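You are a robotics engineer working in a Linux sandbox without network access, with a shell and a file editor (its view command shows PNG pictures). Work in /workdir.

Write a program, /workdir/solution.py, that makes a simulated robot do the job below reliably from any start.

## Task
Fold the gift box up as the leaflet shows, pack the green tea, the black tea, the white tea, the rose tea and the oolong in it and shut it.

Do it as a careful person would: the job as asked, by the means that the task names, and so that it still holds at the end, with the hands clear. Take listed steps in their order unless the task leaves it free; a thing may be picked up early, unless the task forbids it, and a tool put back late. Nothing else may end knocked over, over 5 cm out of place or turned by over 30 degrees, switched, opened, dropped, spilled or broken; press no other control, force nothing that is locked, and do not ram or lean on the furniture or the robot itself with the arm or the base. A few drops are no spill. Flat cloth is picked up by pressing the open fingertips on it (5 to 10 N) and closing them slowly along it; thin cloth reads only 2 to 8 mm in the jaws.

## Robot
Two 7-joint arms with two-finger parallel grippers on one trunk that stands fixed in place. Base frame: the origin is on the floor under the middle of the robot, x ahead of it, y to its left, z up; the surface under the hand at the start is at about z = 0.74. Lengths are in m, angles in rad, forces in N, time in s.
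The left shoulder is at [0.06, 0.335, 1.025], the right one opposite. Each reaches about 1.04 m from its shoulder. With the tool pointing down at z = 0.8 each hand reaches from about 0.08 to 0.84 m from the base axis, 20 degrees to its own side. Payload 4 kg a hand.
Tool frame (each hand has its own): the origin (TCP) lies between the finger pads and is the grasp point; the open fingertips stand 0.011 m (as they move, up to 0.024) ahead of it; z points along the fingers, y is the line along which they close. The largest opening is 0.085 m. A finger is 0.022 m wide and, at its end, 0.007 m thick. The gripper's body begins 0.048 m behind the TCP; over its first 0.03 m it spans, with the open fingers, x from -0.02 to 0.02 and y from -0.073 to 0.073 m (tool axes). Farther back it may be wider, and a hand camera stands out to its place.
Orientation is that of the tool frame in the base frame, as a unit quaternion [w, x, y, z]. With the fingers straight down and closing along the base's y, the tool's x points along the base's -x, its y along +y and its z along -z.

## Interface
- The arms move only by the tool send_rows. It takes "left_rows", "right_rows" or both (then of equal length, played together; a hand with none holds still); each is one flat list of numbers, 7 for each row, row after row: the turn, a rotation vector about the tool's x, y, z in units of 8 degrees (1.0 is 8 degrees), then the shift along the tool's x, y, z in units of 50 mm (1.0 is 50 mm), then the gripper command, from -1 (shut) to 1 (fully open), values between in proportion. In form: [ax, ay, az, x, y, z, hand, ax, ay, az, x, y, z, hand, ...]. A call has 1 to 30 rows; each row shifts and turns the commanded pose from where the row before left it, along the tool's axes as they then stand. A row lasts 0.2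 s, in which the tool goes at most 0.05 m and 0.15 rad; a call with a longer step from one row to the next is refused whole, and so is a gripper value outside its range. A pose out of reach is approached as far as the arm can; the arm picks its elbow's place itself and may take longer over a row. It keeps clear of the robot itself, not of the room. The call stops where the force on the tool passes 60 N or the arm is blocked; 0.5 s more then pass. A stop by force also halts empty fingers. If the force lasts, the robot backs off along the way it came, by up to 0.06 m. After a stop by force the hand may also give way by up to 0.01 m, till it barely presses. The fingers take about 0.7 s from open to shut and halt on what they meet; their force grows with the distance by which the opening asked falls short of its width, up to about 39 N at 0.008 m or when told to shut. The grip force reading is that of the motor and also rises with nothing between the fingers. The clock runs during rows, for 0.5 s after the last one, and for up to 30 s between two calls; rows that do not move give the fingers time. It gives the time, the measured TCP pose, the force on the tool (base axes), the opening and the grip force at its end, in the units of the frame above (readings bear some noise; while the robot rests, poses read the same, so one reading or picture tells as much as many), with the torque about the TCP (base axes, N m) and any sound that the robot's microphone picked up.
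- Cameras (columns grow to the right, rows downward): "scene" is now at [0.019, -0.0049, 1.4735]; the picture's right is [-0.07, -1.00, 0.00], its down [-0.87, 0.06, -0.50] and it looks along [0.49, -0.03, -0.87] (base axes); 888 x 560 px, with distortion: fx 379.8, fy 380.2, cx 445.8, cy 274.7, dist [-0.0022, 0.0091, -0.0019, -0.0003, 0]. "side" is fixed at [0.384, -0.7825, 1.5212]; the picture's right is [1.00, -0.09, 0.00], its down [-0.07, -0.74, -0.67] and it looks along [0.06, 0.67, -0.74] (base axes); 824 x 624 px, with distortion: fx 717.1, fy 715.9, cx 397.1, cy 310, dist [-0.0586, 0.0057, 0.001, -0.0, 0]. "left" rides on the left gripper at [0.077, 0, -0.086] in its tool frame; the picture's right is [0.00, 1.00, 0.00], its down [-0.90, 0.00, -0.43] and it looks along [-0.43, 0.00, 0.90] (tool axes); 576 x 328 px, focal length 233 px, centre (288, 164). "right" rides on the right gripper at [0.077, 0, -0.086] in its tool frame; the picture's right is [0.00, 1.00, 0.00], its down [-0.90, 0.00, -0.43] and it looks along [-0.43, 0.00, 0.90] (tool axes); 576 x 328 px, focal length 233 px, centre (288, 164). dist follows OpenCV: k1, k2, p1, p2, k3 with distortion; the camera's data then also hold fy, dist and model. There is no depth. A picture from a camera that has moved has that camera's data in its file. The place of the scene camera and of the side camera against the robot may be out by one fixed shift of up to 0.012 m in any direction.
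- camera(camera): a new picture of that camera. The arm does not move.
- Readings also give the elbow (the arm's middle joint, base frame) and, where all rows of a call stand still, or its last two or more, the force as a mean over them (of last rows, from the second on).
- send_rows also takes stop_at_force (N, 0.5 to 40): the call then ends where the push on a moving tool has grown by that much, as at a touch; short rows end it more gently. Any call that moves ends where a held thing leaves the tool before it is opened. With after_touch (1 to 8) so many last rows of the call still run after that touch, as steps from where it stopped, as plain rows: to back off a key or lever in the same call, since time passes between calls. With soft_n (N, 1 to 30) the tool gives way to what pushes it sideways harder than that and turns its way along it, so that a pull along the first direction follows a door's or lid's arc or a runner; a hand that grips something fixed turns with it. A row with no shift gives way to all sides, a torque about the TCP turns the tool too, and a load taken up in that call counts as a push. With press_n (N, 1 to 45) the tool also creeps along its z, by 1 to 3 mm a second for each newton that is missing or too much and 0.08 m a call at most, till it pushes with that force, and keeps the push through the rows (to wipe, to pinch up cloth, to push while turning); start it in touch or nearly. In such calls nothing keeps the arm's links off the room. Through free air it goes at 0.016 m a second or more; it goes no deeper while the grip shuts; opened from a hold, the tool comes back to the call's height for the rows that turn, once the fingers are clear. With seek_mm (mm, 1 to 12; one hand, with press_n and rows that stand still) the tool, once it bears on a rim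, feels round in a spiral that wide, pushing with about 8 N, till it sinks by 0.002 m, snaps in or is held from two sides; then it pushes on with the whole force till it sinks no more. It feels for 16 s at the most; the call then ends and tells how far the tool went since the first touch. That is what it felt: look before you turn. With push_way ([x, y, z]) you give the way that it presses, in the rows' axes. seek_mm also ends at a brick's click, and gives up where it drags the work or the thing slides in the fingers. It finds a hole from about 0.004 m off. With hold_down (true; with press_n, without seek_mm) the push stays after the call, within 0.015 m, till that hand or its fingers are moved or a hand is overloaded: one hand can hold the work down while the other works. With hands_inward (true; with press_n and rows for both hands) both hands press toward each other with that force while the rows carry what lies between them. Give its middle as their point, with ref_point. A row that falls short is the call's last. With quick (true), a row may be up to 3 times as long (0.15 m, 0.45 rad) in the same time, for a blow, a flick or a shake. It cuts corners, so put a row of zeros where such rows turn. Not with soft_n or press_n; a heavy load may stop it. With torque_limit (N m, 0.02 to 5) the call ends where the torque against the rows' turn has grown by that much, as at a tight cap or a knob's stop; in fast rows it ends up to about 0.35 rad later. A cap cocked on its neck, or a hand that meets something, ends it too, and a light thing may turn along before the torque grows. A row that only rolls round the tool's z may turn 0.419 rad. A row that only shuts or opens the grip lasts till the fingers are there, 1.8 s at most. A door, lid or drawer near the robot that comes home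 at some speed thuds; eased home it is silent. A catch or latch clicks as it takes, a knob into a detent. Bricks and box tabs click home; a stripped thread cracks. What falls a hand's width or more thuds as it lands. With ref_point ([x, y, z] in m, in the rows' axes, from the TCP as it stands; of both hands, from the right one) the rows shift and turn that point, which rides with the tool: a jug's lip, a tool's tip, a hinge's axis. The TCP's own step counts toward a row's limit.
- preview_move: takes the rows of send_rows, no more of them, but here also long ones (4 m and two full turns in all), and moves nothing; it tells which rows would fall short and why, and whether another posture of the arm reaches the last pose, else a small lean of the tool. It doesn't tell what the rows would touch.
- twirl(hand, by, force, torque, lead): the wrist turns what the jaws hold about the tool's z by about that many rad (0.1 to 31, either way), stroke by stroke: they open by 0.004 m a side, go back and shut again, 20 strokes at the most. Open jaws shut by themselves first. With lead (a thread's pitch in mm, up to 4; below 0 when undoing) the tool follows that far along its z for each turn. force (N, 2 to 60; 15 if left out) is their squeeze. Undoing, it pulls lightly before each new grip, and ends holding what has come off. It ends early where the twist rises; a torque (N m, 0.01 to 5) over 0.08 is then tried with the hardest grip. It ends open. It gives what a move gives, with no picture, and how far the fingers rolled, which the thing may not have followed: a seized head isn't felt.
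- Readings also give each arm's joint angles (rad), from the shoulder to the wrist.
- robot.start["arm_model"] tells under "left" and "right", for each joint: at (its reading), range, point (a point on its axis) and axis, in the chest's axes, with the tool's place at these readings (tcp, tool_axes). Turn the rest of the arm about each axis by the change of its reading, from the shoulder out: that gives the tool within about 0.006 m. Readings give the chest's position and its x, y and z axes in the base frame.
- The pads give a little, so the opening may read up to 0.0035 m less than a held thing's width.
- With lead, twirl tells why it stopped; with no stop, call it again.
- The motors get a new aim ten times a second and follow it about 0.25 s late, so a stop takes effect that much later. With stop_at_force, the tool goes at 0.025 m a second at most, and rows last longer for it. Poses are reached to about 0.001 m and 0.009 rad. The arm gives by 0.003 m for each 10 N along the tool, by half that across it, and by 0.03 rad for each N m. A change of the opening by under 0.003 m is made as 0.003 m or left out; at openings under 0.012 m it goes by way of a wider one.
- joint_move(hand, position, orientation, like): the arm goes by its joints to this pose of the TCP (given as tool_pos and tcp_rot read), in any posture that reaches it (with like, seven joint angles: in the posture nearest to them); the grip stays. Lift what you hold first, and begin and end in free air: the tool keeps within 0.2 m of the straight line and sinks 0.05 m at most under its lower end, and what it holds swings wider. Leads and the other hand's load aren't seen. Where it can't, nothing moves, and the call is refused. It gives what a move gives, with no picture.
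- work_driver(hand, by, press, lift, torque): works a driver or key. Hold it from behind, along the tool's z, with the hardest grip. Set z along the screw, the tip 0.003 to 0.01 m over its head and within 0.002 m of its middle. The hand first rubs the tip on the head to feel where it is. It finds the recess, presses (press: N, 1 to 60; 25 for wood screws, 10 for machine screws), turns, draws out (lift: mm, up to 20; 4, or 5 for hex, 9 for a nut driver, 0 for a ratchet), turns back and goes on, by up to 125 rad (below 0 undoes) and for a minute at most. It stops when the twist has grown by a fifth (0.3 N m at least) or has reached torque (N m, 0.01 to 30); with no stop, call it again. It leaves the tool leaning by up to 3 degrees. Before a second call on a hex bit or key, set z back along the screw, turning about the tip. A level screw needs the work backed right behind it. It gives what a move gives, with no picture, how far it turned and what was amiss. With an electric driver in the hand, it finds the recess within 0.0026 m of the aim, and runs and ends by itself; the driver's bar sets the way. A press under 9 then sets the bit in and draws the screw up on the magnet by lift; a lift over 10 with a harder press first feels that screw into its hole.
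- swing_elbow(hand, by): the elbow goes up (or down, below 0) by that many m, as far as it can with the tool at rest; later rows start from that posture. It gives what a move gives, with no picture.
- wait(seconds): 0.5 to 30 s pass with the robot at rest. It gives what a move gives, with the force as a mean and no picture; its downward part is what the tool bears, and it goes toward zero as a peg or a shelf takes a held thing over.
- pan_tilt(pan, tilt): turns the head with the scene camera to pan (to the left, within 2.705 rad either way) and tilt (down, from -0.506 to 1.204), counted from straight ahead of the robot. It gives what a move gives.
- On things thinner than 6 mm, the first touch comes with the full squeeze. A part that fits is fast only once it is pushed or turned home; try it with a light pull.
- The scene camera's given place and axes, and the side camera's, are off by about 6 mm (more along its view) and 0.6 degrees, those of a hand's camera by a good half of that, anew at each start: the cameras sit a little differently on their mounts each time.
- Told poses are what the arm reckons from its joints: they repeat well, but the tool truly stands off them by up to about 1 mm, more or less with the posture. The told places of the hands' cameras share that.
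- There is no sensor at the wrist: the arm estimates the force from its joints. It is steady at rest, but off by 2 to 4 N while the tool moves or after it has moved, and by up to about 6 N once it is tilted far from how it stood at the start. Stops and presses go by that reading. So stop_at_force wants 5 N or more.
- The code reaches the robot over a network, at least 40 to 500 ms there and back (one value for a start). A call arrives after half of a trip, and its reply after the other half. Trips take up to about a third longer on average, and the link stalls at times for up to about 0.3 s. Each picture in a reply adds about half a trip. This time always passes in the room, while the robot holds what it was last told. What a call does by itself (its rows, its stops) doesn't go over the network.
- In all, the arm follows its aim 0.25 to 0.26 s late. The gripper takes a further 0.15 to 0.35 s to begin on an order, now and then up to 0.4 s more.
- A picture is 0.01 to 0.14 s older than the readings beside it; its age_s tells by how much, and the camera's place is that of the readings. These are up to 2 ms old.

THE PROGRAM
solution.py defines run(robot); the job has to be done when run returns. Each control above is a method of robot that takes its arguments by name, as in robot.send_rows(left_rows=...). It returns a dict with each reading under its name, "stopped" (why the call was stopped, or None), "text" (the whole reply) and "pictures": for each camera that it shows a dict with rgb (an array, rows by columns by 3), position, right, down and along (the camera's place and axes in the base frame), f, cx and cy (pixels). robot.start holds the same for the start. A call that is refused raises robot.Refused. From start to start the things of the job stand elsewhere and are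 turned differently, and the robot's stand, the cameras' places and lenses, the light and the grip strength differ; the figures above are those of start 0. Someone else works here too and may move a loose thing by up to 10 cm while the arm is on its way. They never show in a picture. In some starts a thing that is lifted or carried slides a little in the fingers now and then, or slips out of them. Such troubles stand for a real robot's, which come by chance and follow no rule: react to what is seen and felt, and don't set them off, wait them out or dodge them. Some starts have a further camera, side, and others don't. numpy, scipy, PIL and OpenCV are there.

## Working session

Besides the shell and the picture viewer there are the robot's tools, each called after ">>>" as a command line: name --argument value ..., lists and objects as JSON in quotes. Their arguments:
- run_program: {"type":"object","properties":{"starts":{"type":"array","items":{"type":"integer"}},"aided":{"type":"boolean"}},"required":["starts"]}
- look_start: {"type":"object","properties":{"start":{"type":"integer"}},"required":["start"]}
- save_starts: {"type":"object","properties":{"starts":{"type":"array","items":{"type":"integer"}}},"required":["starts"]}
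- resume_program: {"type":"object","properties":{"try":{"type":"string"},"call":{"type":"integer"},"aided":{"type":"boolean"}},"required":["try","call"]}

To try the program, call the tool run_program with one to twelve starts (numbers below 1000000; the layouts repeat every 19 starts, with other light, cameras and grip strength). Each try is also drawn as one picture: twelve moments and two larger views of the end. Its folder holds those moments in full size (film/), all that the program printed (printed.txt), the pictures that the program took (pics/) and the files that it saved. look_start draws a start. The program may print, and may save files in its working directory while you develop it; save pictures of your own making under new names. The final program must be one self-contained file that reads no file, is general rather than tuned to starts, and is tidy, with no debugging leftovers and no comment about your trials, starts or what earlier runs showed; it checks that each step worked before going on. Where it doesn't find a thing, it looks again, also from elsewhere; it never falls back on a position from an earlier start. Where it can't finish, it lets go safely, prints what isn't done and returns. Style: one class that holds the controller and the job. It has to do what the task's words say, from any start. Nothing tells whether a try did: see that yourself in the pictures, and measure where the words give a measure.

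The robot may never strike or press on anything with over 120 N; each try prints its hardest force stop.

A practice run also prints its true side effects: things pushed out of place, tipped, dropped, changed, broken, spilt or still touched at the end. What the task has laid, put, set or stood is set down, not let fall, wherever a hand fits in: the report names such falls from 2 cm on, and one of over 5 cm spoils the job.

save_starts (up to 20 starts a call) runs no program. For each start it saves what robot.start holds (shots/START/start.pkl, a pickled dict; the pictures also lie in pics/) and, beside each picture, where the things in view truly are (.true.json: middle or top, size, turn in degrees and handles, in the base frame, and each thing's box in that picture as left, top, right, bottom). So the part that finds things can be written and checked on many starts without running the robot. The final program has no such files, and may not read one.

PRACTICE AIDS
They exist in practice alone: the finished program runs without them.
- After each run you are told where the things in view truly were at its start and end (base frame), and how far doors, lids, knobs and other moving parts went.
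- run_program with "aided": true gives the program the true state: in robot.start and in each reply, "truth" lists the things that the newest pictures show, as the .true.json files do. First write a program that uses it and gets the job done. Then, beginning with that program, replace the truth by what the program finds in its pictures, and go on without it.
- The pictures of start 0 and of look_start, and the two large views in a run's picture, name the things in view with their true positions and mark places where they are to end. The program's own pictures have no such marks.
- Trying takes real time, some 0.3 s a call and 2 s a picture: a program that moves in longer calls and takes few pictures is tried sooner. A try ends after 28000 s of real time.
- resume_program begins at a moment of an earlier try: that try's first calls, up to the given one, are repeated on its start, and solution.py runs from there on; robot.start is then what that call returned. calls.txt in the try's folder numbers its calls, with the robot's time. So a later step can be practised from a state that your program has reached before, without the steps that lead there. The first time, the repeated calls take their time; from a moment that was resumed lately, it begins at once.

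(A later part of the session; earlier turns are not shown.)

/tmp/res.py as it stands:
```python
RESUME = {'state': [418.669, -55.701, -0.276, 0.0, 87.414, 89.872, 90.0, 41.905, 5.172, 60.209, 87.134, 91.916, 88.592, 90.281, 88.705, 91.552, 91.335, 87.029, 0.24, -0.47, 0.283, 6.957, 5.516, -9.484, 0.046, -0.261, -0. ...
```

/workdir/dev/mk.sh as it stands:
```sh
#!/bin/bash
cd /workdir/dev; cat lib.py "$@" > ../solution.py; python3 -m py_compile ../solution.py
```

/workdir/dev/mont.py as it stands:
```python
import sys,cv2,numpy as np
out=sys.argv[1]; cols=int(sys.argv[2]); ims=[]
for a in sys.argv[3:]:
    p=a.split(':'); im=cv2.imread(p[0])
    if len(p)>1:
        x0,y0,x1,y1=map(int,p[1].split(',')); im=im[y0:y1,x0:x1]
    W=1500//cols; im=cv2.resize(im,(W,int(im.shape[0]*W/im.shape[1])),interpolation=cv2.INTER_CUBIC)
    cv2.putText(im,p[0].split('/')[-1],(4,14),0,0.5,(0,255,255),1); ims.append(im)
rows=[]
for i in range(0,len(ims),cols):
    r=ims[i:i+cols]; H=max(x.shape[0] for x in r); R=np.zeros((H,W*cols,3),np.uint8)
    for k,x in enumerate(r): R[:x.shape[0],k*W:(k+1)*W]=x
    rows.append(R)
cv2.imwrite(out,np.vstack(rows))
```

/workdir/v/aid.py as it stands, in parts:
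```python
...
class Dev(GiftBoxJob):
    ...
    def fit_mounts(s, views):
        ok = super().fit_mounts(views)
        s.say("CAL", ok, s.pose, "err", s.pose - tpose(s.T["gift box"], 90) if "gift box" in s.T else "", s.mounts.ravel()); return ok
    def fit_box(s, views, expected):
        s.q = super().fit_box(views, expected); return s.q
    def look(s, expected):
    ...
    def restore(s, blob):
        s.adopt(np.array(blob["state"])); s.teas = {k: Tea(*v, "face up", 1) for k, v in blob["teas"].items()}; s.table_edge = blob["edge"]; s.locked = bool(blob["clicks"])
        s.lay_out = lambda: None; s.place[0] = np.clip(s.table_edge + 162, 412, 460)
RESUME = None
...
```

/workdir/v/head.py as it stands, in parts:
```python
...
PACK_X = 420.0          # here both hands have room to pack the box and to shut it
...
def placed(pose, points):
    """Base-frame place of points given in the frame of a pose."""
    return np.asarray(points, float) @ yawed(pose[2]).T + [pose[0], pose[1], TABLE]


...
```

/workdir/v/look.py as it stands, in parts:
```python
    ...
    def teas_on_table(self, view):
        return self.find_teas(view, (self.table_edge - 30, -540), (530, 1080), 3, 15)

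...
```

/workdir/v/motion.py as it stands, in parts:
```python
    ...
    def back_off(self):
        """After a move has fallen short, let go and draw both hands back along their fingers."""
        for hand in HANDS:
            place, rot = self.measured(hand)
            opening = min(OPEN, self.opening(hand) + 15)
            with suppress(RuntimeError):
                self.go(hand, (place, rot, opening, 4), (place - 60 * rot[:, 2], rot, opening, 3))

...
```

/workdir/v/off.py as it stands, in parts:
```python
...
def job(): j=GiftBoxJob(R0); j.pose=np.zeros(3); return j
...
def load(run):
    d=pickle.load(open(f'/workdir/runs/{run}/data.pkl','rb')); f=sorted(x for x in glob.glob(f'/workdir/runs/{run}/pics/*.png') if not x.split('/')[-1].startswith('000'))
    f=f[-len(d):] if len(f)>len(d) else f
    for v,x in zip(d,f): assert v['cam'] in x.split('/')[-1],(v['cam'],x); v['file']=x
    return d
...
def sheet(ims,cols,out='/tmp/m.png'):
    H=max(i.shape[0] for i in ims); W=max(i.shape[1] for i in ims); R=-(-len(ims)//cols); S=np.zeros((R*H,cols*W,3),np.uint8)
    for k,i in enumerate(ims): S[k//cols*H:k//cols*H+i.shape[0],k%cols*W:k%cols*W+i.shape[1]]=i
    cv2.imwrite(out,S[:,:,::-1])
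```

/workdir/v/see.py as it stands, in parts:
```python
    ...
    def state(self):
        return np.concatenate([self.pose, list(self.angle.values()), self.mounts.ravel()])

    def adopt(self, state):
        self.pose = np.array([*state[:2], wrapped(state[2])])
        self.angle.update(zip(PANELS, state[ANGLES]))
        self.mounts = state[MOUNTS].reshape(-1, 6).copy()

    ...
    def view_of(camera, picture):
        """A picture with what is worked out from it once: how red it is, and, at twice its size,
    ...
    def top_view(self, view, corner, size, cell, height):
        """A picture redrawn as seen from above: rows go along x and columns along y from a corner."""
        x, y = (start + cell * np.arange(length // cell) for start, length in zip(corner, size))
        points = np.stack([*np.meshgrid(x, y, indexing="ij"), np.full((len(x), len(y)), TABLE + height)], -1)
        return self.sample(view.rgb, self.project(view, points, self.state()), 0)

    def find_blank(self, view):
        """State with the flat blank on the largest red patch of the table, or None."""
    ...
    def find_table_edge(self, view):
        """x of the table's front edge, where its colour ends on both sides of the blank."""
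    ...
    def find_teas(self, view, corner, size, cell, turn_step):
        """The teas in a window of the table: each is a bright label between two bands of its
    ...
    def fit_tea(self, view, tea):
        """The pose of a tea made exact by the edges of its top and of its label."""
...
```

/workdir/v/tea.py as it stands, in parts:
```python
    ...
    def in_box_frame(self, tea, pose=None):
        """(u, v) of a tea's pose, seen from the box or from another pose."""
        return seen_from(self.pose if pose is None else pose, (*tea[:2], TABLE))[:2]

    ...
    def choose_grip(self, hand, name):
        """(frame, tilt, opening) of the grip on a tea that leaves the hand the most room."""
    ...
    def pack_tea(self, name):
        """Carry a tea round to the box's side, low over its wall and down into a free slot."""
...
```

```bash
cd /workdir/v; cat > rep.py <<'E'
"""replay of the calibration of a clean run from its pictures"""
from off import *
import os
def vw(j,P,n):
    f=glob.glob(P+f'{int(n):03d}_*.png')[0]; cam=f.split('_')[-1][:-4]; pic=json.load(open(f[:-3]+'json'))
    return j.view_of(cam,dict(pic,rgb=cv2.imread(f)[:,:,::-1]))
def seq(P): return [(int(os.path.basename(f).split('_')[0]),f.split('_')[-1][:-4]) for f in sorted(glob.glob(P+'*.png')) if not os.path.basename(f).startswith('000')]
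def cals(P):
    s=seq(P); pat=['left','left','right','right','scene','left','right']
    return [[n for n,_ in s[i:i+7]] for i in range(len(s)-6) if [c for _,c in s[i:i+7]]==pat]
def calibrated(run):
    P=f'/workdir/runs/{run}/pics/'; j=job(); c=cals(P); s=seq(P)
    j.adopt(j.find_blank(vw(j,P,s[0][0])))
    ok=j.fit_mounts([vw(j,P,n) for n in c[0]])
    v=vw(j,P,c[0][-1]+1); j.table_edge=j.find_table_edge(v); j.teas=j.teas_on_table(v); j.first=dict(j.teas)
    j.pose=np.array([np.clip(j.table_edge+162,412,460),-55,0.])
    ok2=j.fit_mounts([vw(j,P,n) for n in c[-1]])
    return j,P,c,(ok,ok2)
E
cat > t22.py <<'E'
from rep import *
j,P,c,ok=calibrated('104_start60'); print(c,ok,j.pose,j.mounts,j.table_edge); print(j.first)
j.pose=np.array([420,-54,0.])
for k in j.angle: j.angle[k]=0 if k=='floor' else 90
j.angle.update({'back wall':41,'lid':6,'flap':60})
pickle.dump((j.state(),j.table_edge,j.labels),open('/tmp/s60.pkl','wb'))
ims=[]
for n in (348,363,378,393,408,423,438,448):
    views=[vw(j,P,n+k) for k in range(3)]
    sh=j.fit_box(views,{})
    t=j.teas_on_table(views[0])
    print(n,round(sh,2),j.pose,{k[:5]:(*np.round(j.in_box_frame(x)),x.yaw,round(float(x.score),2)) for k,x in t.items()})
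    im=j.top_view(views[0],(300,-180),(240,250),0.5,17).astype(np.uint8).copy()
    for k,x in t.items():
        pts=placed(x,[(22,22,0),(22,-22,0),(-22,-22,0),(-22,22,0)])[:,:2]
        cv2.polylines(im,[np.int32((pts-(300,-180))[:,::-1]*2)],True,(0,255,255),1)
    ims.append(im)
sheet(ims[2:],3)
E
rm -f /tmp/m.png; python t22.py
```

```text
[[6, 9, 11, 14, 16, 17, 18], [86, 89, 92, 94, 97, 98, 99]] (np.True_, np.True_) [460.3 -57.3   0.7] [[ 0.6 -0.  -0.1 -8.6 -2.2 -5.2]
 [ 0.6  0.2  0.1 -0.5  1.1  5. ]
 [-0.1  0.2  0.1 -0.8 -4.3  0.4]] 308
{'white tea': Tea(x=np.int64(404), y=np.int64(132), yaw=np.int64(150), lie='face up', score=np.float32(1.1158637)), 'oolong': Tea(x=np.int64(470), y=np.int64(-330), yaw=np.int64(120), lie='face up', score=np.float32(1.0503045)), 'green tea': Tea(x=np.int64(482), y=np.int64(138), yaw=np.int64(135), lie='face up', score=np.float32(0.90761137)), 'black tea': Tea(x=np.int64(608), y=np.int64(171), yaw=np.int64(45), lie='face up', score=np.float32(0.88762265)), 'rose tea': Tea(x=np.int64(560), y=np.int64(-255), yaw=np.int64(135), lie='face up', score=np.float32(0.7511499))}
348 0.88 [421.  -53.7   0. ] {'white': (np.float64(-29.0), np.float64(219.0), np.int64(150), 1.07), 'oolon': (np.float64(49.0), np.float64(-276.0), np.int64(120), 1.06), 'black': (np.float64(166.0), np.float64(264.0), np.int64(45), 0.94), 'green': (np.float64(61.0), np.float64(219.0), np.int64(135), 0.89), 'rose ': (np.float64(139.0), np.float64(-201.0), np.int64(135), 0.76)}
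363 0.85 [421.5 -53.7   0.1] {'green': (np.float64(4.0), np.float64(3.0), np.int64(0), 1.2), 'oolon': (np.float64(48.0), np.float64(-276.0), np.int64(120), 1.05), 'white': (np.float64(-29.0), np.float64(219.0), np.int64(150), 1.04), 'black': (np.float64(166.0), np.float64(264.0), np.int64(45), 0.94), 'rose ': (np.float64(138.0), np.float64(-201.0), np.int64(135), 0.75)}
378 0.85 [421.6 -53.8   0.1] {'green': (np.float64(3.0), np.float64(3.0), np.int64(0), 1.23), 'oolon': (np.float64(48.0), np.float64(-276.0), np.int64(120), 1.05), 'white': (np.float64(-29.0), np.float64(219.0), np.int64(150), 1.0), 'rose ': (np.float64(138.0), np.float64(-201.0), np.int64(135), 0.75), 'black': (np.float64(33.0), np.float64(54.0), np.int64(90), 0.66)}
393 0.84 [421.7 -53.8   0.1] {'white': (np.float64(-27.0), np.float64(54.0), np.int64(0), 1.39), 'green': (np.float64(3.0), np.float64(3.0), np.int64(0), 1.23), 'oolon': (np.float64(48.0), np.float64(-276.0), np.int64(120), 1.06), 'rose ': (np.float64(138.0), np.float64(-201.0), np.int64(135), 0.76), 'black': (np.float64(33.0), np.float64(54.0), np.int64(90), 0.68)}
408 0.83 [421.8 -54.    0.1] {'white': (np.float64(-27.0), np.float64(54.0), np.int64(90), 1.39), 'green': (np.float64(3.0), np.float64(3.0), np.int64(0), 1.24), 'rose ': (np.float64(36.0), np.float64(-63.0), np.int64(0), 1.06), 'oolon': (np.float64(48.0), np.float64(-276.0), np.int64(120), 1.06), 'black': (np.float64(33.0), np.float64(54.0), np.int64(90), 0.66)}
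423 0.87 [423.2 -54.7  -0.1] {'white': (np.float64(-28.0), np.float64(55.0), np.int64(0), 1.4), 'green': (np.float64(2.0), np.float64(1.0), np.int64(0), 1.23), 'oolon': (np.float64(47.0), np.float64(-275.0), np.int64(120), 1.06), 'rose ': (np.float64(53.0), np.float64(-65.0), np.int64(0), 1.01), 'black': (np.float64(35.0), np.float64(55.0), np.int64(90), 0.86)}
438 0.85 [399.3 -44.8   3.2] {'white': (np.float64(-28.0), np.float64(55.0), np.int64(0), 1.4), 'green': (np.float64(2.0), np.float64(3.0), np.int64(0), 1.19), 'rose ': (np.float64(55.0), np.float64(-63.0), np.int64(90), 1.1), 'oolon': (np.float64(55.0), np.float64(-289.0), np.int64(120), 1.06), 'black': (np.float64(35.0), np.float64(55.0), np.int64(90), 0.85)}
448 0.85 [421.1 -55.2   0.3] {'white': (np.float64(-29.0), np.float64(55.0), np.int64(0), 1.38), 'green': (np.float64(4.0), np.float64(1.0), np.int64(0), 1.17), 'oolon': (np.float64(47.0), np.float64(-275.0), np.int64(120), 1.07), 'rose ': (np.float64(55.0), np.float64(-65.0), np.int64(90), 1.03), 'black': (np.float64(34.0), np.float64(55.0), np.int64(90), 0.82)}
```

View /tmp/m.png

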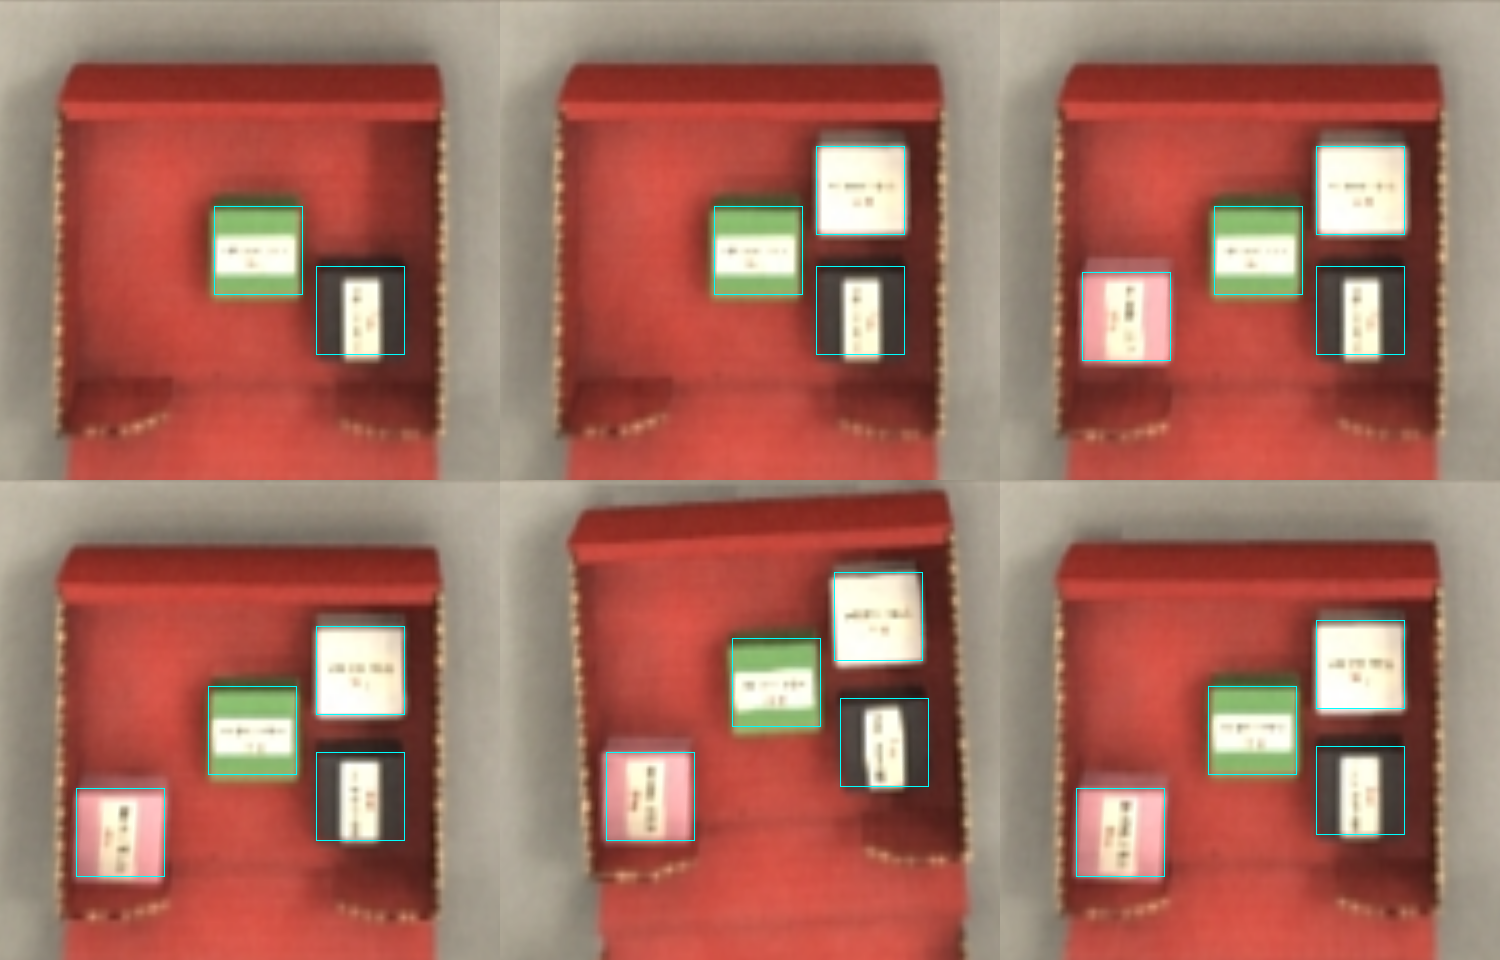

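```bash
cd /workdir; rm -f /tmp/m2.png; P=runs/104_start60/pics; python dev/mont.py /tmp/m2.png 2 $P/398_right.png $P/400_right.png $P/413_right.png $P/415_right.png $P/409_left.png $P/410_right.png
```

```text
(no output)
```

View /tmp/m2.png

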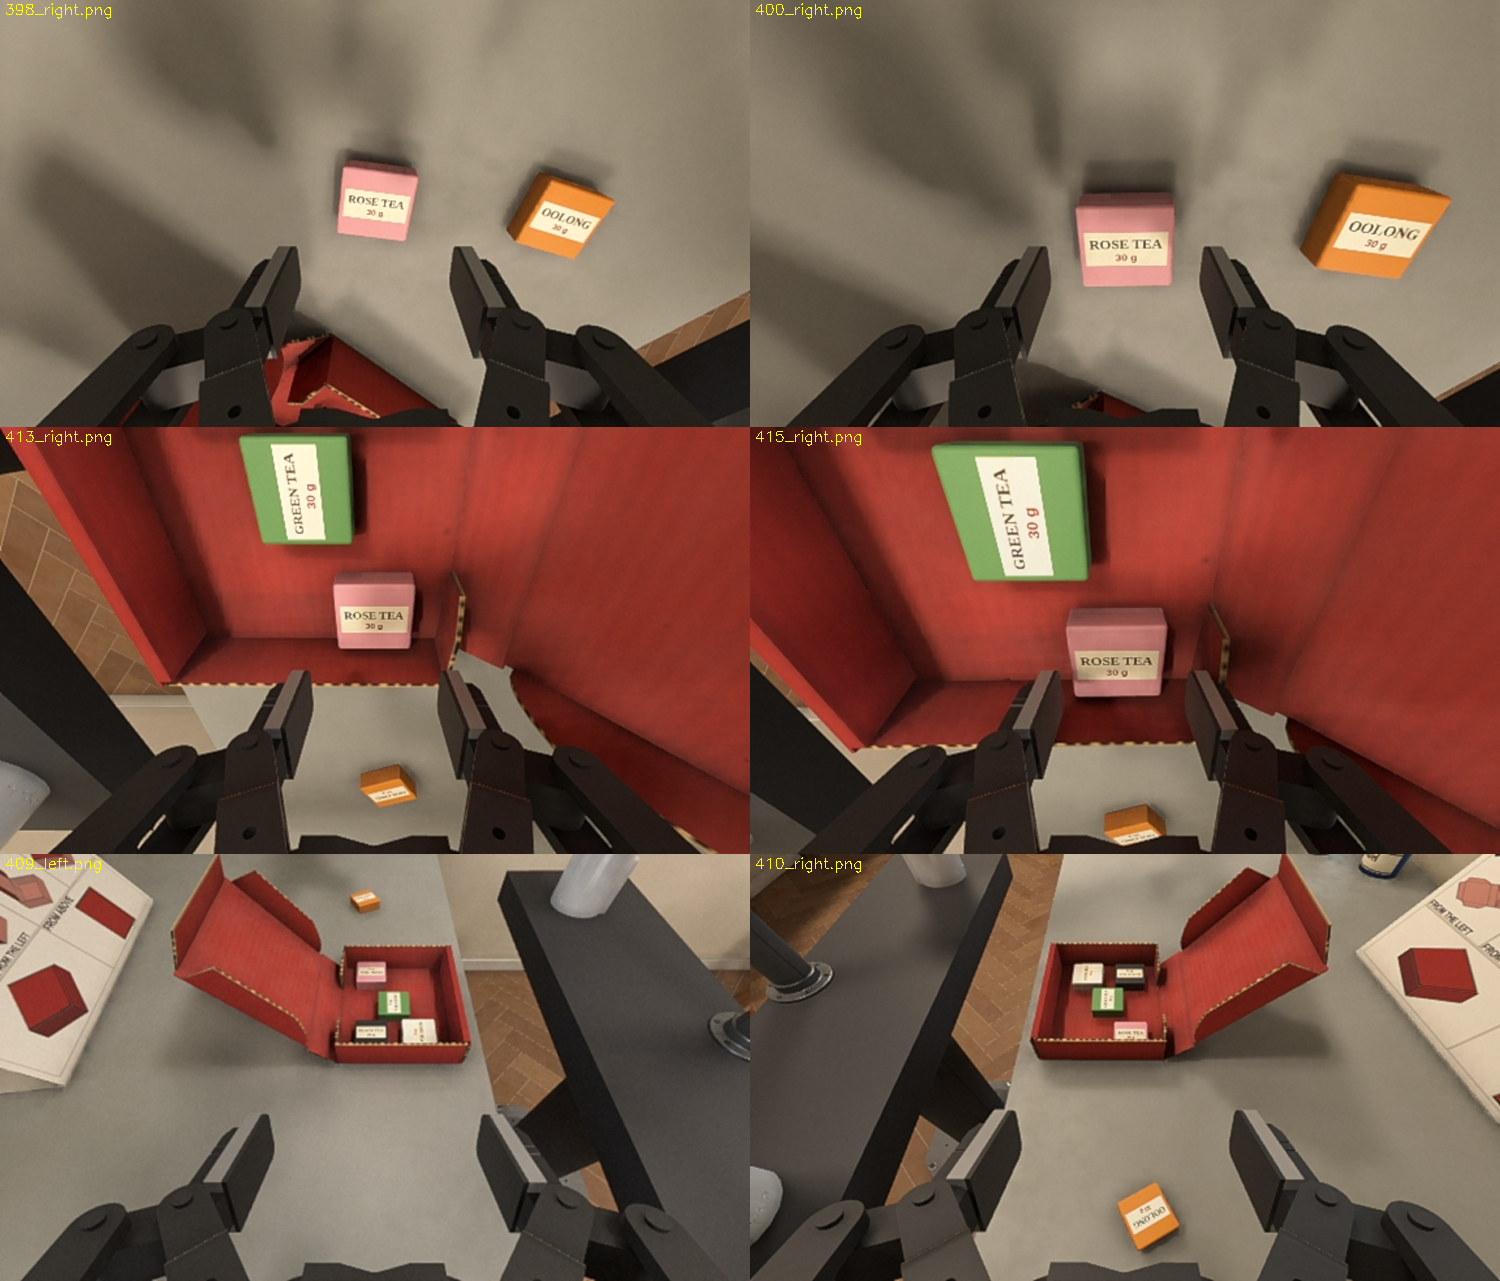

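```bash
cd /workdir/v; cat > t23.py <<'E'
from rep import *
P='/workdir/runs/104_start60/pics/'; j=job()
st,j.table_edge,j.labels=pickle.load(open('/tmp/s60.pkl','rb')); j.adopt(st); j.pose=np.array([421.8,-54,0.1])
ims=[]
for n,fr in ((398,(560,-255)),(400,(560,-255)),(413,(458,-117)),(415,(458,-117)),(428,(476,-119)),(430,(476,-119))):
    v=vw(j,P,n); c=np.subtract(fr,75)
    ts=j.find_teas(v,c,(150,150),2,10)
    t=max([t for t in ts.values() if dist(t[:2],fr)<15],key=lambda t:t.score)
    f=j.fit_tea(v,t)
    print(n,{k:(int(t.x),int(t.y),int(t.yaw),round(float(t.score),2)) for k,t in ts.items()},f,j.in_box_frame(f), 'cam',v.origin)
    im=j.top_view(v,c,(150,150),1/3,17).astype(np.uint8).copy()
    for x,col in ((t,(0,255,255)),(f,(0,0,255))):
        for du,dv in ((22,22),(9,19)):
            pts=placed(x,[(du,dv,0),(du,-dv,0),(-du,-dv,0),(-du,dv,0)])[:,:2]
            cv2.polylines(im,[np.int32((pts-c)[:,::-1]*3)],True,col,1)
    ims.append(im)
sheet(ims,3)
E
rm -f /tmp/m.png; python t23.py; sed -n 352,385p ../runs/104_start60/calls.txt
```

```text
398 {'rose tea': (561, -256, 130, 0.92), 'black tea': (485, -330, 0, 0.54)} [ 561.  -255.2  126. ] [ 138.8 -201.5] cam [ 614.7 -309.3  920.3]
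400 {'rose tea': (561, -256, 130, 0.73), 'oolong': (485, -330, 40, 0.15)} [ 561. -256.  128.] [ 138.8 -202.2] cam [ 607.6 -318.5  874.2]
413 {'rose tea': (457, -118, 90, 1.25), 'green tea': (427, -52, 170, 0.84), 'white tea': (481, -192, 10, 0.7)} [ 458.5 -119.5   90. ] [ 36.6 -65.6] cam [459.  -19.4 901.4]
415 {'rose tea': (459, -118, 0, 1.16), 'green tea': (427, -52, 170, 0.67)} [ 459. -121.    0.] [ 37.1 -67.1] cam [459.7 -20.2 862.9]
428 {'rose tea': (477, -120, 90, 1.08), 'green tea': (427, -46, 20, 0.8)} [ 477.  -122.2   88. ] [ 55.1 -68.3] cam [476.7 -42.9 919.5]
430 {'rose tea': (475, -118, 100, 1.13), 'white tea': (503, -192, 110, 0.92), 'green tea': (427, -46, 20, 0.71), 'black tea': (433, -192, 80, 0.26)} [ 477.2 -122.5   92. ] [ 55.3 -68.6] cam [480.7 -45.2 873.5]
352 698.5 s camera
353 698.9 s camera
354 699.4 s camera
355 706.1 s send_rows
356 707.5 s send_rows
357 707.8 s camera
358 709.5 s send_rows
359 709.9 s camera
360 711.8 s send_rows
361 714.0 s send_rows
362 720.6 s send_rows
363 722.4 s send_rows
364 724.8 s send_rows
365 725.8 s send_rows
366 728.2 s send_rows
367 728.5 s camera
368 729.0 s camera
369 729.5 s camera
370 734.3 s send_rows
371 735.9 s send_rows
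372 736.1 s camera
373 737.9 s send_rows
374 738.2 s camera
375 740.1 s send_rows
376 743.5 s send_rows
377 745.1 s send_rows
378 747.5 s send_rows
379 750.5 s send_rows
380 751.5 s send_rows
381 754.7 s send_rows
382 755.0 s camera
383 755.5 s camera
384 756.0 s camera
385 759.9 s send_rows
```

View /tmp/m.png

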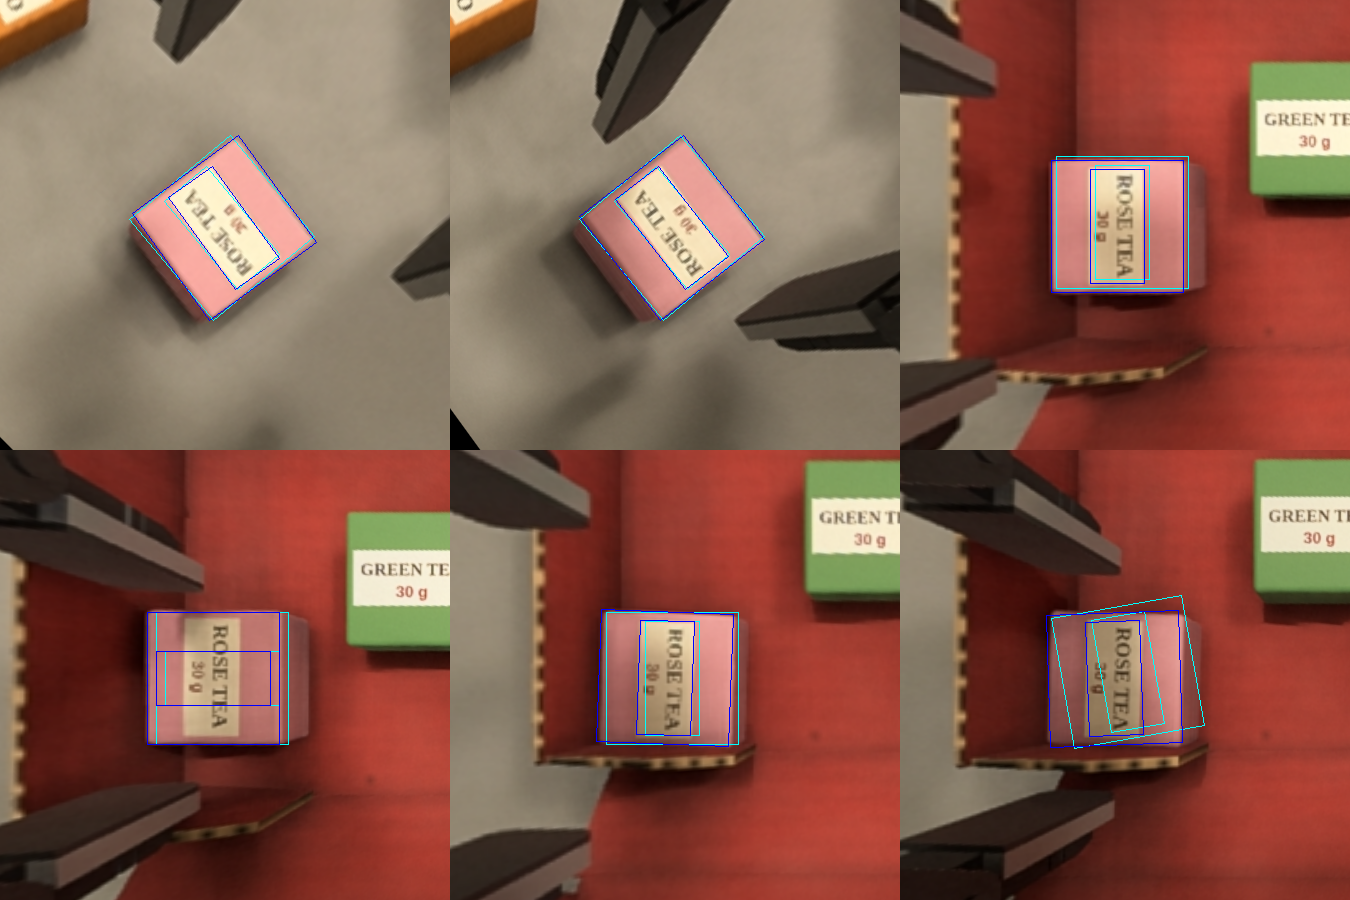

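```bash
cd /workdir/v; cat aid.py; cat res.py; cat mk.sh; cat ed.py; cat drop.py | head -40
```

```text
# ---------------------------------------------------------------- development only
import pickle, sys
np.set_printoptions(precision=1, suppress=True, linewidth=220)
SHORT = {"front wall": "A", "wall top": "B", "inner wall": "C", "back wall": "D", "lid": "E", "flap": "F"}
def short(n): return SHORT.get(n) or "".join(w[0] for w in n.split())
def things(t): return t["things"] if isinstance(t, dict) else (t or [])
def hinge_name(n): return n[9:].replace("lid wing", "wing").replace("lid flap", "flap")
def tpose(t, k=0): return np.array([1000 * t["centre"][0], 1000 * t["centre"][1], wrapped(t["yaw"] + k)])
class Counted:
    def __init__(s, r): s._r = r; s.n = 0; s.start = r.start; s.Refused = r.Refused
    def __getattr__(s, k):
        def f(**kw):
            s.n += 1; return getattr(s._r, k)(**kw)
        return f
class Dev(GiftBoxJob):
    def __init__(s, robot):
        s.log = open("log.txt", "w"); s.data = []; s.prev = {}; s.T = {}; s.last_line = ""
        super().__init__(Counted(robot))
    def say(s, *a): print(*a, file=s.log, flush=True)
    def changes(s, truth):
        o = []
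        for t in things(truth):
            if "now" in t:
                n = short(hinge_name(t["name"]))
                if abs(t["now"] - s.prev.get(n, 0)) > 1.5: o.append(f"{n}={t['now']:.0f}"); s.prev[n] = t["now"]
            elif t["name"] == "gift box" and s.pose is not None:
                d = seen_from(s.pose, 1000 * np.array(t["centre"])); a = wrapped(t["yaw"] + 90 - s.pose[2])
                if abs(d[:2]).max() > 2.5 or abs(a) > 1.5 or d[2] > 2.5: o.append(f"box({d[0]:.0f},{d[1]:.0f},{d[2]:.0f},{a:.0f})")
            elif t["name"] in TEAS:
                p = 1000 * np.array(t["centre"])
                if np.linalg.norm(p - s.prev.setdefault(t["name"], p)) > 3 and s.pose is not None:
                    o.append(f"{t['name'][:5]}{np.round(seen_from(s.pose, p)).astype(int).tolist()}y{t['yaw']:.0f}".replace(" ", "")); s.prev[t["name"]] = p
        return " ".join(o)
    def move(s, ways, step=45):
        f = sys._getframe(1)
        while f.f_code.co_name in ("go", "move", "approach", "begin", "outer", "both"): f = f.f_back
        try: super().move(ways, step)
        finally:
            o = ""
            if s.pose is not None and f.f_code.co_name not in ("park", "view_from_above"):
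                for h in ways:
                    p, R = s.measured(h); tip = seen_from(s.pose, p + R[:, 2] * finger_length(s.opening(h)))
                    o += f" |{h[0]} {np.round(tip).astype(int).tolist()} F{np.round(s.force(h)).astype(int).tolist()} w{s.opening(h):.0f} g{s.reply[h + '_grip_force']:.0f} j{np.round(s.reply[h + '_joint angles'], 1)[[2, 4, 5, 6]].tolist()}".replace(", ", ",")
            s.say(s.robot.n, f"{s.reply['time_s']:.0f}s {f.f_code.co_name}{o}", s.changes(s.reply.get("truth")), s.reply.get("heard") or "", (s.reply["stopped"] or "")[:90],
                  *[l[:200] for l in s.reply["text"].split("\n") if "out of reach" in l])
    def take(s, cam):
        r = s.robot.camera(camera=cam); truth = things(r.get("truth")); s.T.update({t["name"]: t for t in truth})
        f = sys._getframe(1)
        while f.f_code.co_name.startswith("<"): f = f.f_back
        s.data.append(dict(n=s.robot.n, tag=f.f_code.co_name, cam=cam, pic={k: v for k, v in r["pictures"][cam].items() if k != "rgb"}, truth=truth,
                           state=None if s.pose is None else s.state(), read={k: v for k, v in s.reply.items() if k.startswith(("left", "right"))}))
        pickle.dump(s.data, open("data.pkl", "wb"))
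        return s.view_of(cam, r["pictures"][cam])
    def trim(s, hand):
        p, R = s.measured(hand); a, Ra, _ = s.aim[hand]
        s.say("TRIM", hand[0], np.round(p - a, 1).tolist(), np.round(Rotation.from_matrix(R @ Ra.T).as_rotvec(degrees=True), 1).tolist()); super().trim(hand)
    def fit_mounts(s, views):
        ok = super().fit_mounts(views)
        s.say("CAL", ok, s.pose, "err", s.pose - tpose(s.T["gift box"], 90) if "gift box" in s.T else "", s.mounts.ravel()); return ok
    def fit_box(s, views, expected):
        s.q = super().fit_box(views, expected); return s.q
    def look(s, expected):
        s.T = {}; super().look(expected)
        A = {hinge_name(n): t["now"] for n, t in s.T.items() if "now" in t}
        line = f"LOOK {s.robot.n} {s.reply['time_s']:.0f}s q{s.q:.2f} {s.pose} " + (f"err{s.pose - tpose(s.T['gift box'], 90)} " if "gift box" in s.T else "")
        line += " ".join(f"{short(n)}={a:.0f}" + (f"/{A[n]:.0f}" if n in A and abs(A[n] - a) > 2.5 else "") for n, a in s.angle.items() if abs(a) > 2.5 or abs(A.get(n, 0)) > 2.5)
        line += "".join(f" !{n}" if n not in s.teas else f" !{n}{s.teas[n][:3] - tpose(s.T[n])}" for n in TEAS if n in s.T and (n not in s.teas or dist(s.teas[n][:2], tpose(s.T[n])[:2]) > 8))
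        s.say(line); s.last_line = line
        s.say("JOINTS", *(np.round(s.reply[h + "_joint angles"], 1).tolist() for h in HANDS)) if "left_joint angles" in s.reply else None
        s.data[-1]["after"] = dict(state=s.state(), teas={k: np.array(t[:3], float) for k, t in s.teas.items()}, edge=s.table_edge, clicks=s.locked); pickle.dump(s.data, open("data.pkl", "wb"))
    def begin(s, goals):
        try: super().begin(goals)
        except LookupError: s.say("MOVED?"); raise
    def sight_tea(s, hand, name, frame):
        f = super().sight_tea(hand, name, frame)
        if name in s.T: s.say("SIGHT", name, np.round(np.subtract(f, tpose(s.T[name])), 1))
        return f
    def search_tea(s, name):
        super().search_tea(name); t = s.teas[name]; s.say("SEARCH", name, s.in_box_frame(t), t.yaw, t.lie, round(float(t.score), 2))
    def restore(s, blob):
        s.adopt(np.array(blob["state"])); s.teas = {k: Tea(*v, "face up", 1) for k, v in blob["teas"].items()}; s.table_edge = blob["edge"]; s.locked = bool(blob["clicks"])
        s.lay_out = lambda: None; s.place[0] = np.clip(s.table_edge + 162, 412, 460)
RESUME = None
def run(robot):
    j = Dev(robot)
    if RESUME: j.restore(RESUME)
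    j.run(); print(j.last_line)
    if j.is_shut() and j.T:
        j.approach({"right": j.at((-110, 0, 110), hand_down(180, 20, 180), 85)}); j.take("right")
        print({short(hinge_name(n)): round(t["now"]) for n, t in j.T.items() if "now" in t})
"""res.py RUN CALL : writes /tmp/res.py with the saved belief at that look"""
import pickle,sys
d=pickle.load(open(f'/workdir/runs/{sys.argv[1]}/data.pkl','rb')); a=[v for v in d if v['n']==int(sys.argv[2])][0]['after']
open('/tmp/res.py','w').write('RESUME = '+repr(dict(state=a['state'].round(3).tolist(),teas={k:v.round(1).tolist() for k,v in a['teas'].items()},edge=int(a['edge']),clicks=a['clicks']))+'\n')
#!/bin/bash
cd /workdir/v; cat head.py motion.py ${SEE:-see.py} look.py fold.py tea.py job.py "$@" > ../solution.py; python3 -m py_compile ../solution.py
def sub(f,a,b,n=1):
    s=open(f).read(); assert s.count(a)>=1,(f,a); open(f,'w').write(s.replace(a,b) if n==0 else s.replace(a,b,n))
def between(f,a,b,new):
    s=open(f).read(); i=s.index(a); k=s.index(b,i) if b else len(s); open(f,'w').write(s[:i]+new+s[k:])

DROP = {"green tea": 106, "white tea": 96, "rose tea": -104, "oolong": -92}
class Drop(Dev):
    def go(s, hand, *way, step=45):
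        f = sys._getframe(1)
        if f.f_code.co_name == "move_tea" and s.carrying and step == 30 and f.f_locals["name"] in DROP and f.f_back.f_code.co_name == "pack_tea":
            L = f.f_locals; v = DROP.pop(L["name"]); u = s.in_box_frame(L["goal"])[0]
            spot = (*placed(s.pose, (u, v, 0))[:2], L["goal"][2])
            s.move({hand: [*way[:-1], L["jaws"](spot, 51, 40)]}, 30)
            s.carrying = False
            s.move({hand: [L["jaws"](spot, 51, 50, 5)]})
            raise RuntimeError("DROPPED at %d" % v)
        s.move({hand: way}, step)
def run(robot):
    j = Drop(robot); j.restore(RESUME); j.fold_tray = j.fold_lid = lambda: None; j.place[0] = PACK_X
    j.run(); print(j.last_line)
```

```bash
cd /workdir/v; cat > t24.py <<'E'
from rep import *
P='/workdir/runs/104_start60/pics/'; j=job()
st,j.table_edge,j.labels=pickle.load(open('/tmp/s60.pkl','rb')); j.adopt(st)
for n in (348,363,378,393,408):
    views=[vw(j,P,n+k) for k in range(3)]
    j.fit_box(views,{}); j.teas.update(j.teas_on_table(views[0]))
print({k:round(a) for k,a in j.angle.items()})
print(j.choose_grip('right','rose tea'))
open('/tmp/res.py','w').write('RESUME = '+repr(dict(state=j.state().round(3).tolist(),teas={k:[float(x) for x in v[:3]] for k,v in j.teas.items()},edge=int(j.table_edge),clicks=True))+'\n')
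E
python t24.py; cat > /tmp/probe.py <<'E'
def run(robot):
    j = Dev(robot); j.restore(RESUME); j.place[0] = PACK_X
    try: j.pack_tea("rose tea")
    except (RuntimeError, LookupError) as e:
        print(e); j.back_off()
    j.look({}); print(j.last_line)
E
./mk.sh aid.py /tmp/res.py /tmp/probe.py
```

```text
{'floor': 0, 'front wall': 87, 'wall top': 90, 'inner wall': 90, 'back wall': 43, 'lid': 5, 'flap': 61, 'left side': 88, 'left front ear': 90, 'left back ear': 90, 'left wing': 91, 'right side': 88, 'right front ear': 90, 'right back ear': 91, 'right wing': 89}
((np.int64(458), np.int64(-117), np.float64(90.0)), 12, 54)
```

>>> resume_program --try "104_start60" --call 369 --aided true

```text
start 60: the program ran to its end; ended at 754 s after 15 calls; force stops 0; side effects: none; picture: runs/105_start60/film.png
truly, at the start (base frame, m): gift box middle [0.46, -0.075, 0.741], turned -68.0 degrees; green tea middle [0.483, 0.139, 0.748], turned 49.0 degrees; gift box inside top [0.462, -0.074, 0.743], turned -68.0 degrees; black tea middle [0.61, 0.169, 0.748], turned 135.0 degrees; white tea middle [0.406, 0.132, 0.748], turned 58.0 degrees; rose tea middle [0.56, -0.256, 0.748], turned -143.0 degrees; oolong middle [0.471, -0.329, 0.748], turned -153.0 degrees; gift box right side middle [0.502, -0.18, 0.741], turned to 0.0 degrees (shut 90.0, open 0.0); gift box right front ear middle [0.404, -0.218, 0.741], turned to -0.0 degrees (shut 90.0, open 0.0); gift box left back ear middle [0.514, 0.068, 0.741], turned to 0.0 degrees (shut 90.0, open 0.0); gift box left lid wing middle [0.612, 0.096, 0.741], turned to 0.0 degrees (shut 90.0, open 0.0); gift box right back ear middle [0.597, -0.142, 0.741], turned to 0.0 degrees (shut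 90.0, open 0.0); gift box front wall middle [0.364, -0.113, 0.741], turned to -0.0 degrees (shut 90.0, open 0.0); gift box left side middle [0.419, 0.031, 0.741], turned to 0.0 degrees (shut 90.0, open 0.0); gift box wall top middle [0.341, -0.122, 0.741], turned to -0.0 degrees (shut 90.0, open 0.0); gift box inner wall middle [0.318, -0.131, 0.741], turned to -0.0 degrees (shut 90.0, open 0.0)
truly, at the end (base frame, m): gift box middle [0.42, -0.053, 0.741], turned -90.0 degrees; green tea middle [0.424, -0.052, 0.751], turned 90.0 degrees; gift box inside top [0.421, -0.053, 0.743], turned -90.0 degrees; black tea middle [0.456, 0.0, 0.751], turned 180.0 degrees; white tea middle [0.392, 0.002, 0.751], turned 90.0 degrees; rose tea middle [0.456, -0.103, 0.751], turned 0.0 degrees; oolong middle [0.471, -0.329, 0.748], turned -153.0 degrees; gift box left lid wing middle [0.574, 0.034, 0.841], turned to 88.9 degrees (shut 90.0, open 0.0); gift box right lid wing middle [0.574, -0.14, 0.841], turned to 89.5 degrees (shut 90.0, open 0.0); gift box left side middle [0.42, 0.038, 0.763], turned to 89.1 degrees (shut 90.0, open 0.0); gift box right side middle [0.42, -0.145, 0.763], turned to 89.1 degrees (shut 90.0, open 0.0); gift box left back ear middle [0.498, 0.014, 0.763], turned to 89.9 degrees (shut 90.0, open 0.0); gift box right back ear middle [0.5, -0.121, 0.763], turned to 85.0 degrees (shut 90.0, open 0.0); gift box left front ear middle [0.341, 0.011, 0.763], turned to 89.5 degrees (shut 90.0, open 0.0); gift box right front ear middle [0.341, -0.118, 0.763], turned to 89.5 degrees (shut 90.0, open 0.0); gift box lid middle [0.584, -0.053, 0.827], turned to 6.5 degrees (shut 90.0, open 0.0)
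truly, parts that move: gift box right side turns from 90 (shut) to 0 (open) degrees: 0 at the start, -0.1 to 152.1 on the way, 89.1 at the end; gift box right front ear turns from 90 (shut) to 0 (open) degrees: -0 at the start, -49.5 to 163.6 on the way, 89.5 at the end; gift box left back ear turns from 90 (shut) to 0 (open) degrees: 0 at the start, -47.2 to 162.1 on the way, 89.9 at the end; gift box left lid wing turns from 90 (shut) to 0 (open) degrees: 0 at the start, 0 to 154.8 on the way, 88.9 at the end; gift box right back ear turns from 90 (shut) to 0 (open) degrees: 0 at the start, -49.5 to 163.3 on the way, 85 at the end; gift box front wall turns from 90 (shut) to 0 (open) degrees: -0 at the start, -0 to 90.6 on the way, 89.3 at the end; gift box left side turns from 90 (shut) to 0 (open) degrees: 0 at the start, -0.1 to 151.5 on the way, 89.1 at the end; gift box wall top turns from 90 (shut) to 0 (open) degrees: -0 at the start, -1.1 to 97.9 on the way, 89.4 at the end
LOOK 15 753s q0.80 [421.9 -54.3   0.3] err[ 1.9 -1.3  0.3] A=87 B=90 C=90 D=43 E=5 F=61 ls=88 lfe=90 lbe=90 lw=91 rs=88 rfe=90 rbe=90/85 rw=89
```

```bash
cd /workdir; cat runs/105_start60/log.txt; ls runs/105_start60 runs/105_start60/pics | tail -30
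```

```text
1 735s move_tea |r [35,-62,129] F[0,2,0] w54 g0 j[-0.9,0.8,1.3,0.4] rw=90 rbe=90 rs=89 E=6 D=42 B=89 rfe=90 C=90 A=89  
TRIM r [-1.4, 0.8, 0.6] [-0.0, 0.2, 0.1]
2 736s move_tea |r [35,-63,73] F[0,2,2] w54 g0 j[-0.8,0.8,1.2,0.3] lbe=90  
SIGHT rose tea [ 1.8 -3.5 90. ]
4 739s move_tea |r [36,-65,27] F[1,0,3] w54 g0 j[-0.8,0.9,1.1,0.3] rbe=86  
SIGHT rose tea [ 2.  -3.2 90. ]
6 741s move_tea |r [36,-65,12] F[2,0,2] w54 g0 j[-0.8,0.9,1.1,0.2]   
7 743s move_tea |r [36,-65,10] F[2,-1,5] w44 g18 j[-0.8,0.9,1.1,0.2]   
8 744s move_tea |r [34,-52,33] F[2,0,2] w44 g18 j[-0.8,0.9,1.1,0.3] rose[34,-49,34]y0  
9 746s move_tea |r [35,-53,10] F[1,1,3] w44 g19 j[-0.8,0.9,1.1,0.2] rose[34,-49,11]y0  
10 748s move_tea |r [35,-53,79] F[1,1,1] w51 g0 j[-0.9,0.8,1.2,0.3]   
11 749s park   
12 753s park lw=89 ls=89 lfe=90  
TRIM l [-0.1, 0.3, -0.1] [-0.1, 0.1, 0.1]
TRIM r [0.1, -0.5, 0.1] [0.3, -0.2, -0.2]
LOOK 15 753s q0.80 [421.9 -54.3   0.3] err[ 1.9 -1.3  0.3] A=87 B=90 C=90 D=43 E=5 F=61 ls=88 lfe=90 lbe=90 lw=91 rs=88 rfe=90 rbe=90/85 rw=89
JOINTS [-1.1, 0.9, -1.1, 1.9, -0.2, 0.9, 1.8] [-1.3, 1.3, -1.6, 1.7, 0.4, 1.2, 1.4]
runs/105_start60:
calls.txt
data.pkl
film
film.png
log.txt
pics
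printed.txt
solution.py

runs/105_start60/pics:
420_right.json
420_right.png
424_right.json
424_right.png
426_right.json
426_right.png
434_scene.json
434_scene.png
435_left.json
435_left.png
436_right.json
436_right.png
```

```bash
cd /workdir; cat > solution.py <<'E'
def run(robot):
    r = robot.start
    print({k: v for k, v in r.items() if k.startswith("right") and "joint" not in k}, r.get("stopped"), r.get("heard"))
    for cam in ("right", "left"):
        r = robot.camera(camera=cam)
        t = r["truth"]; t = t["things"] if isinstance(t, dict) else t
        print([(x["name"], x["centre"], x.get("now", x.get("yaw"))) for x in t if x["name"] in ("rose tea", "gift box", "gift box right back ear")])
E
```

```text
(no output)
```

>>> resume_program --try "104_start60" --call 376 --aided true

```text
start 60: the program ran to its end; ended at 747 s after 2 calls; force stops 0; side effects: gb tea is still touched; picture: runs/106_start60/film.png
truly, at the start (base frame, m): gift box middle [0.46, -0.075, 0.741], turned -68.0 degrees; green tea middle [0.483, 0.139, 0.748], turned 49.0 degrees; gift box inside top [0.462, -0.074, 0.743], turned -68.0 degrees; black tea middle [0.61, 0.169, 0.748], turned 135.0 degrees; white tea middle [0.406, 0.132, 0.748], turned 58.0 degrees; rose tea middle [0.56, -0.256, 0.748], turned -143.0 degrees; oolong middle [0.471, -0.329, 0.748], turned -153.0 degrees; gift box right side middle [0.502, -0.18, 0.741], turned to 0.0 degrees (shut 90.0, open 0.0); gift box right front ear middle [0.404, -0.218, 0.741], turned to -0.0 degrees (shut 90.0, open 0.0); gift box left back ear middle [0.514, 0.068, 0.741], turned to 0.0 degrees (shut 90.0, open 0.0); gift box left lid wing middle [0.612, 0.096, 0.741], turned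 to 0.0 degrees (shut 90.0, open 0.0); gift box right back ear middle [0.597, -0.142, 0.741], turned to 0.0 degrees (shut 90.0, open 0.0); gift box front wall middle [0.364, -0.113, 0.741], turned to -0.0 degrees (shut 90.0, open 0.0); gift box left side middle [0.419, 0.031, 0.741], turned to 0.0 degrees (shut 90.0, open 0.0); gift box wall top middle [0.341, -0.122, 0.741], turned to -0.0 degrees (shut 90.0, open 0.0); gift box inner wall middle [0.318, -0.131, 0.741], turned to -0.0 degrees (shut 90.0, open 0.0)
truly, at the end (base frame, m): gift box middle [0.42, -0.055, 0.741], turned -90.0 degrees; green tea middle [0.425, -0.053, 0.751], turned 90.0 degrees; gift box inside top [0.422, -0.055, 0.743], turned -90.0 degrees; black tea middle [0.457, -0.001, 0.751], turned 180.0 degrees; white tea middle [0.393, 0.001, 0.752], turned 90.0 degrees; rose tea middle [0.459, -0.118, 0.751], turned 0.0 degrees; oolong middle [0.471, -0.329, 0.748], turned -153.0 degrees; gift box right back ear middle [0.497, -0.121, 0.762], turned to 92.8 degrees (shut 90.0, open 0.0); gift box right side middle [0.42, -0.145, 0.763], turned to 91.8 degrees (shut 90.0, open 0.0); gift box back wall middle [0.519, -0.055, 0.755], turned to 39.2 degrees (shut 90.0, open 0.0); gift box inner wall middle [0.346, -0.054, 0.763], turned to 89.7 degrees (shut 90.0, open 0.0); gift box wall top middle [0.342, -0.054, 0.785], turned to 89.4 degrees (shut 90.0, open 0.0); gift box right lid wing middle [0.579, -0.142, 0.837], turned to 89.5 degrees (shut 90.0, open 0.0); gift box front wall middle [0.339, -0.054, 0.763], turned to 89.3 degrees (shut 90.0, open 0.0); gift box left back ear middle [0.499, 0.013, 0.763], turned to 89.9 degrees (shut 90.0, open 0.0); gift box lid middle [0.589, -0.055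, 0.823], turned to 6.4 degrees (shut 90.0, open 0.0)
truly, parts that move: gift box right side turns from 90 (shut) to 0 (open) degrees: 0 at the start, 0 to 91.9 on the way, 91.8 at the end; gift box right front ear turns from 90 (shut) to 0 (open) degrees: -0 at the start, -0 to -0 on the way, -0 at the end; gift box left back ear turns from 90 (shut) to 0 (open) degrees: 0 at the start, 0 to 89.9 on the way, 89.9 at the end; gift box left lid wing turns from 90 (shut) to 0 (open) degrees: 0 at the start, 0 to 88.9 on the way, 88.9 at the end; gift box right back ear turns from 90 (shut) to 0 (open) degrees: 0 at the start, 0 to 94.3 on the way, 92.8 at the end; gift box front wall turns from 90 (shut) to 0 (open) degrees: -0 at the start, -0 to 89.3 on the way, 89.3 at the end; gift box left side turns from 90 (shut) to 0 (open) degrees: 0 at the start, 0 to 89.1 on the way, 89.1 at the end; gift box wall top turns from 90 (shut) to 0 (open) degrees: -0 at the start, -0 to 89.4 on the way, 89.4 at the end
{'right_tool_pos': [0.458, -0.1167, 0.7838], 'right_tcp_rot': [0.066, 0.714, 0.693, -0.075], 'right_force': [-3.2, 1.4, 27.0], 'right_mean force': [-3.96, 1.86, 25.26], 'right_ft_torque': [-0.07, 0.96, 0.12], 'right_grip_width': 0.038, 'right_grip_force': 4.5, 'right_elbow': [0.3948, -0.2961, 1.278]} None None
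[('gift box', [0.42, -0.055, 0.741], -90.0), ('rose tea', [0.459, -0.118, 0.751], 0.0), ('gift box right back ear', [0.497, -0.121, 0.762], 92.8)]
[('gift box', [0.42, -0.055, 0.741], -90.0), ('rose tea', [0.459, -0.118, 0.751], 0.0), ('gift box right back ear', [0.497, -0.121, 0.762], 92.8)]
```

```bash
cd /workdir; rm -f /tmp/m2.png; P=runs/106_start60/pics; ls $P | tail -6; python dev/mont.py /tmp/m2.png 2 $(ls $P/*.png | tail -2)
```

```text
430_right.json
430_right.png
431_left.json
431_left.png
```

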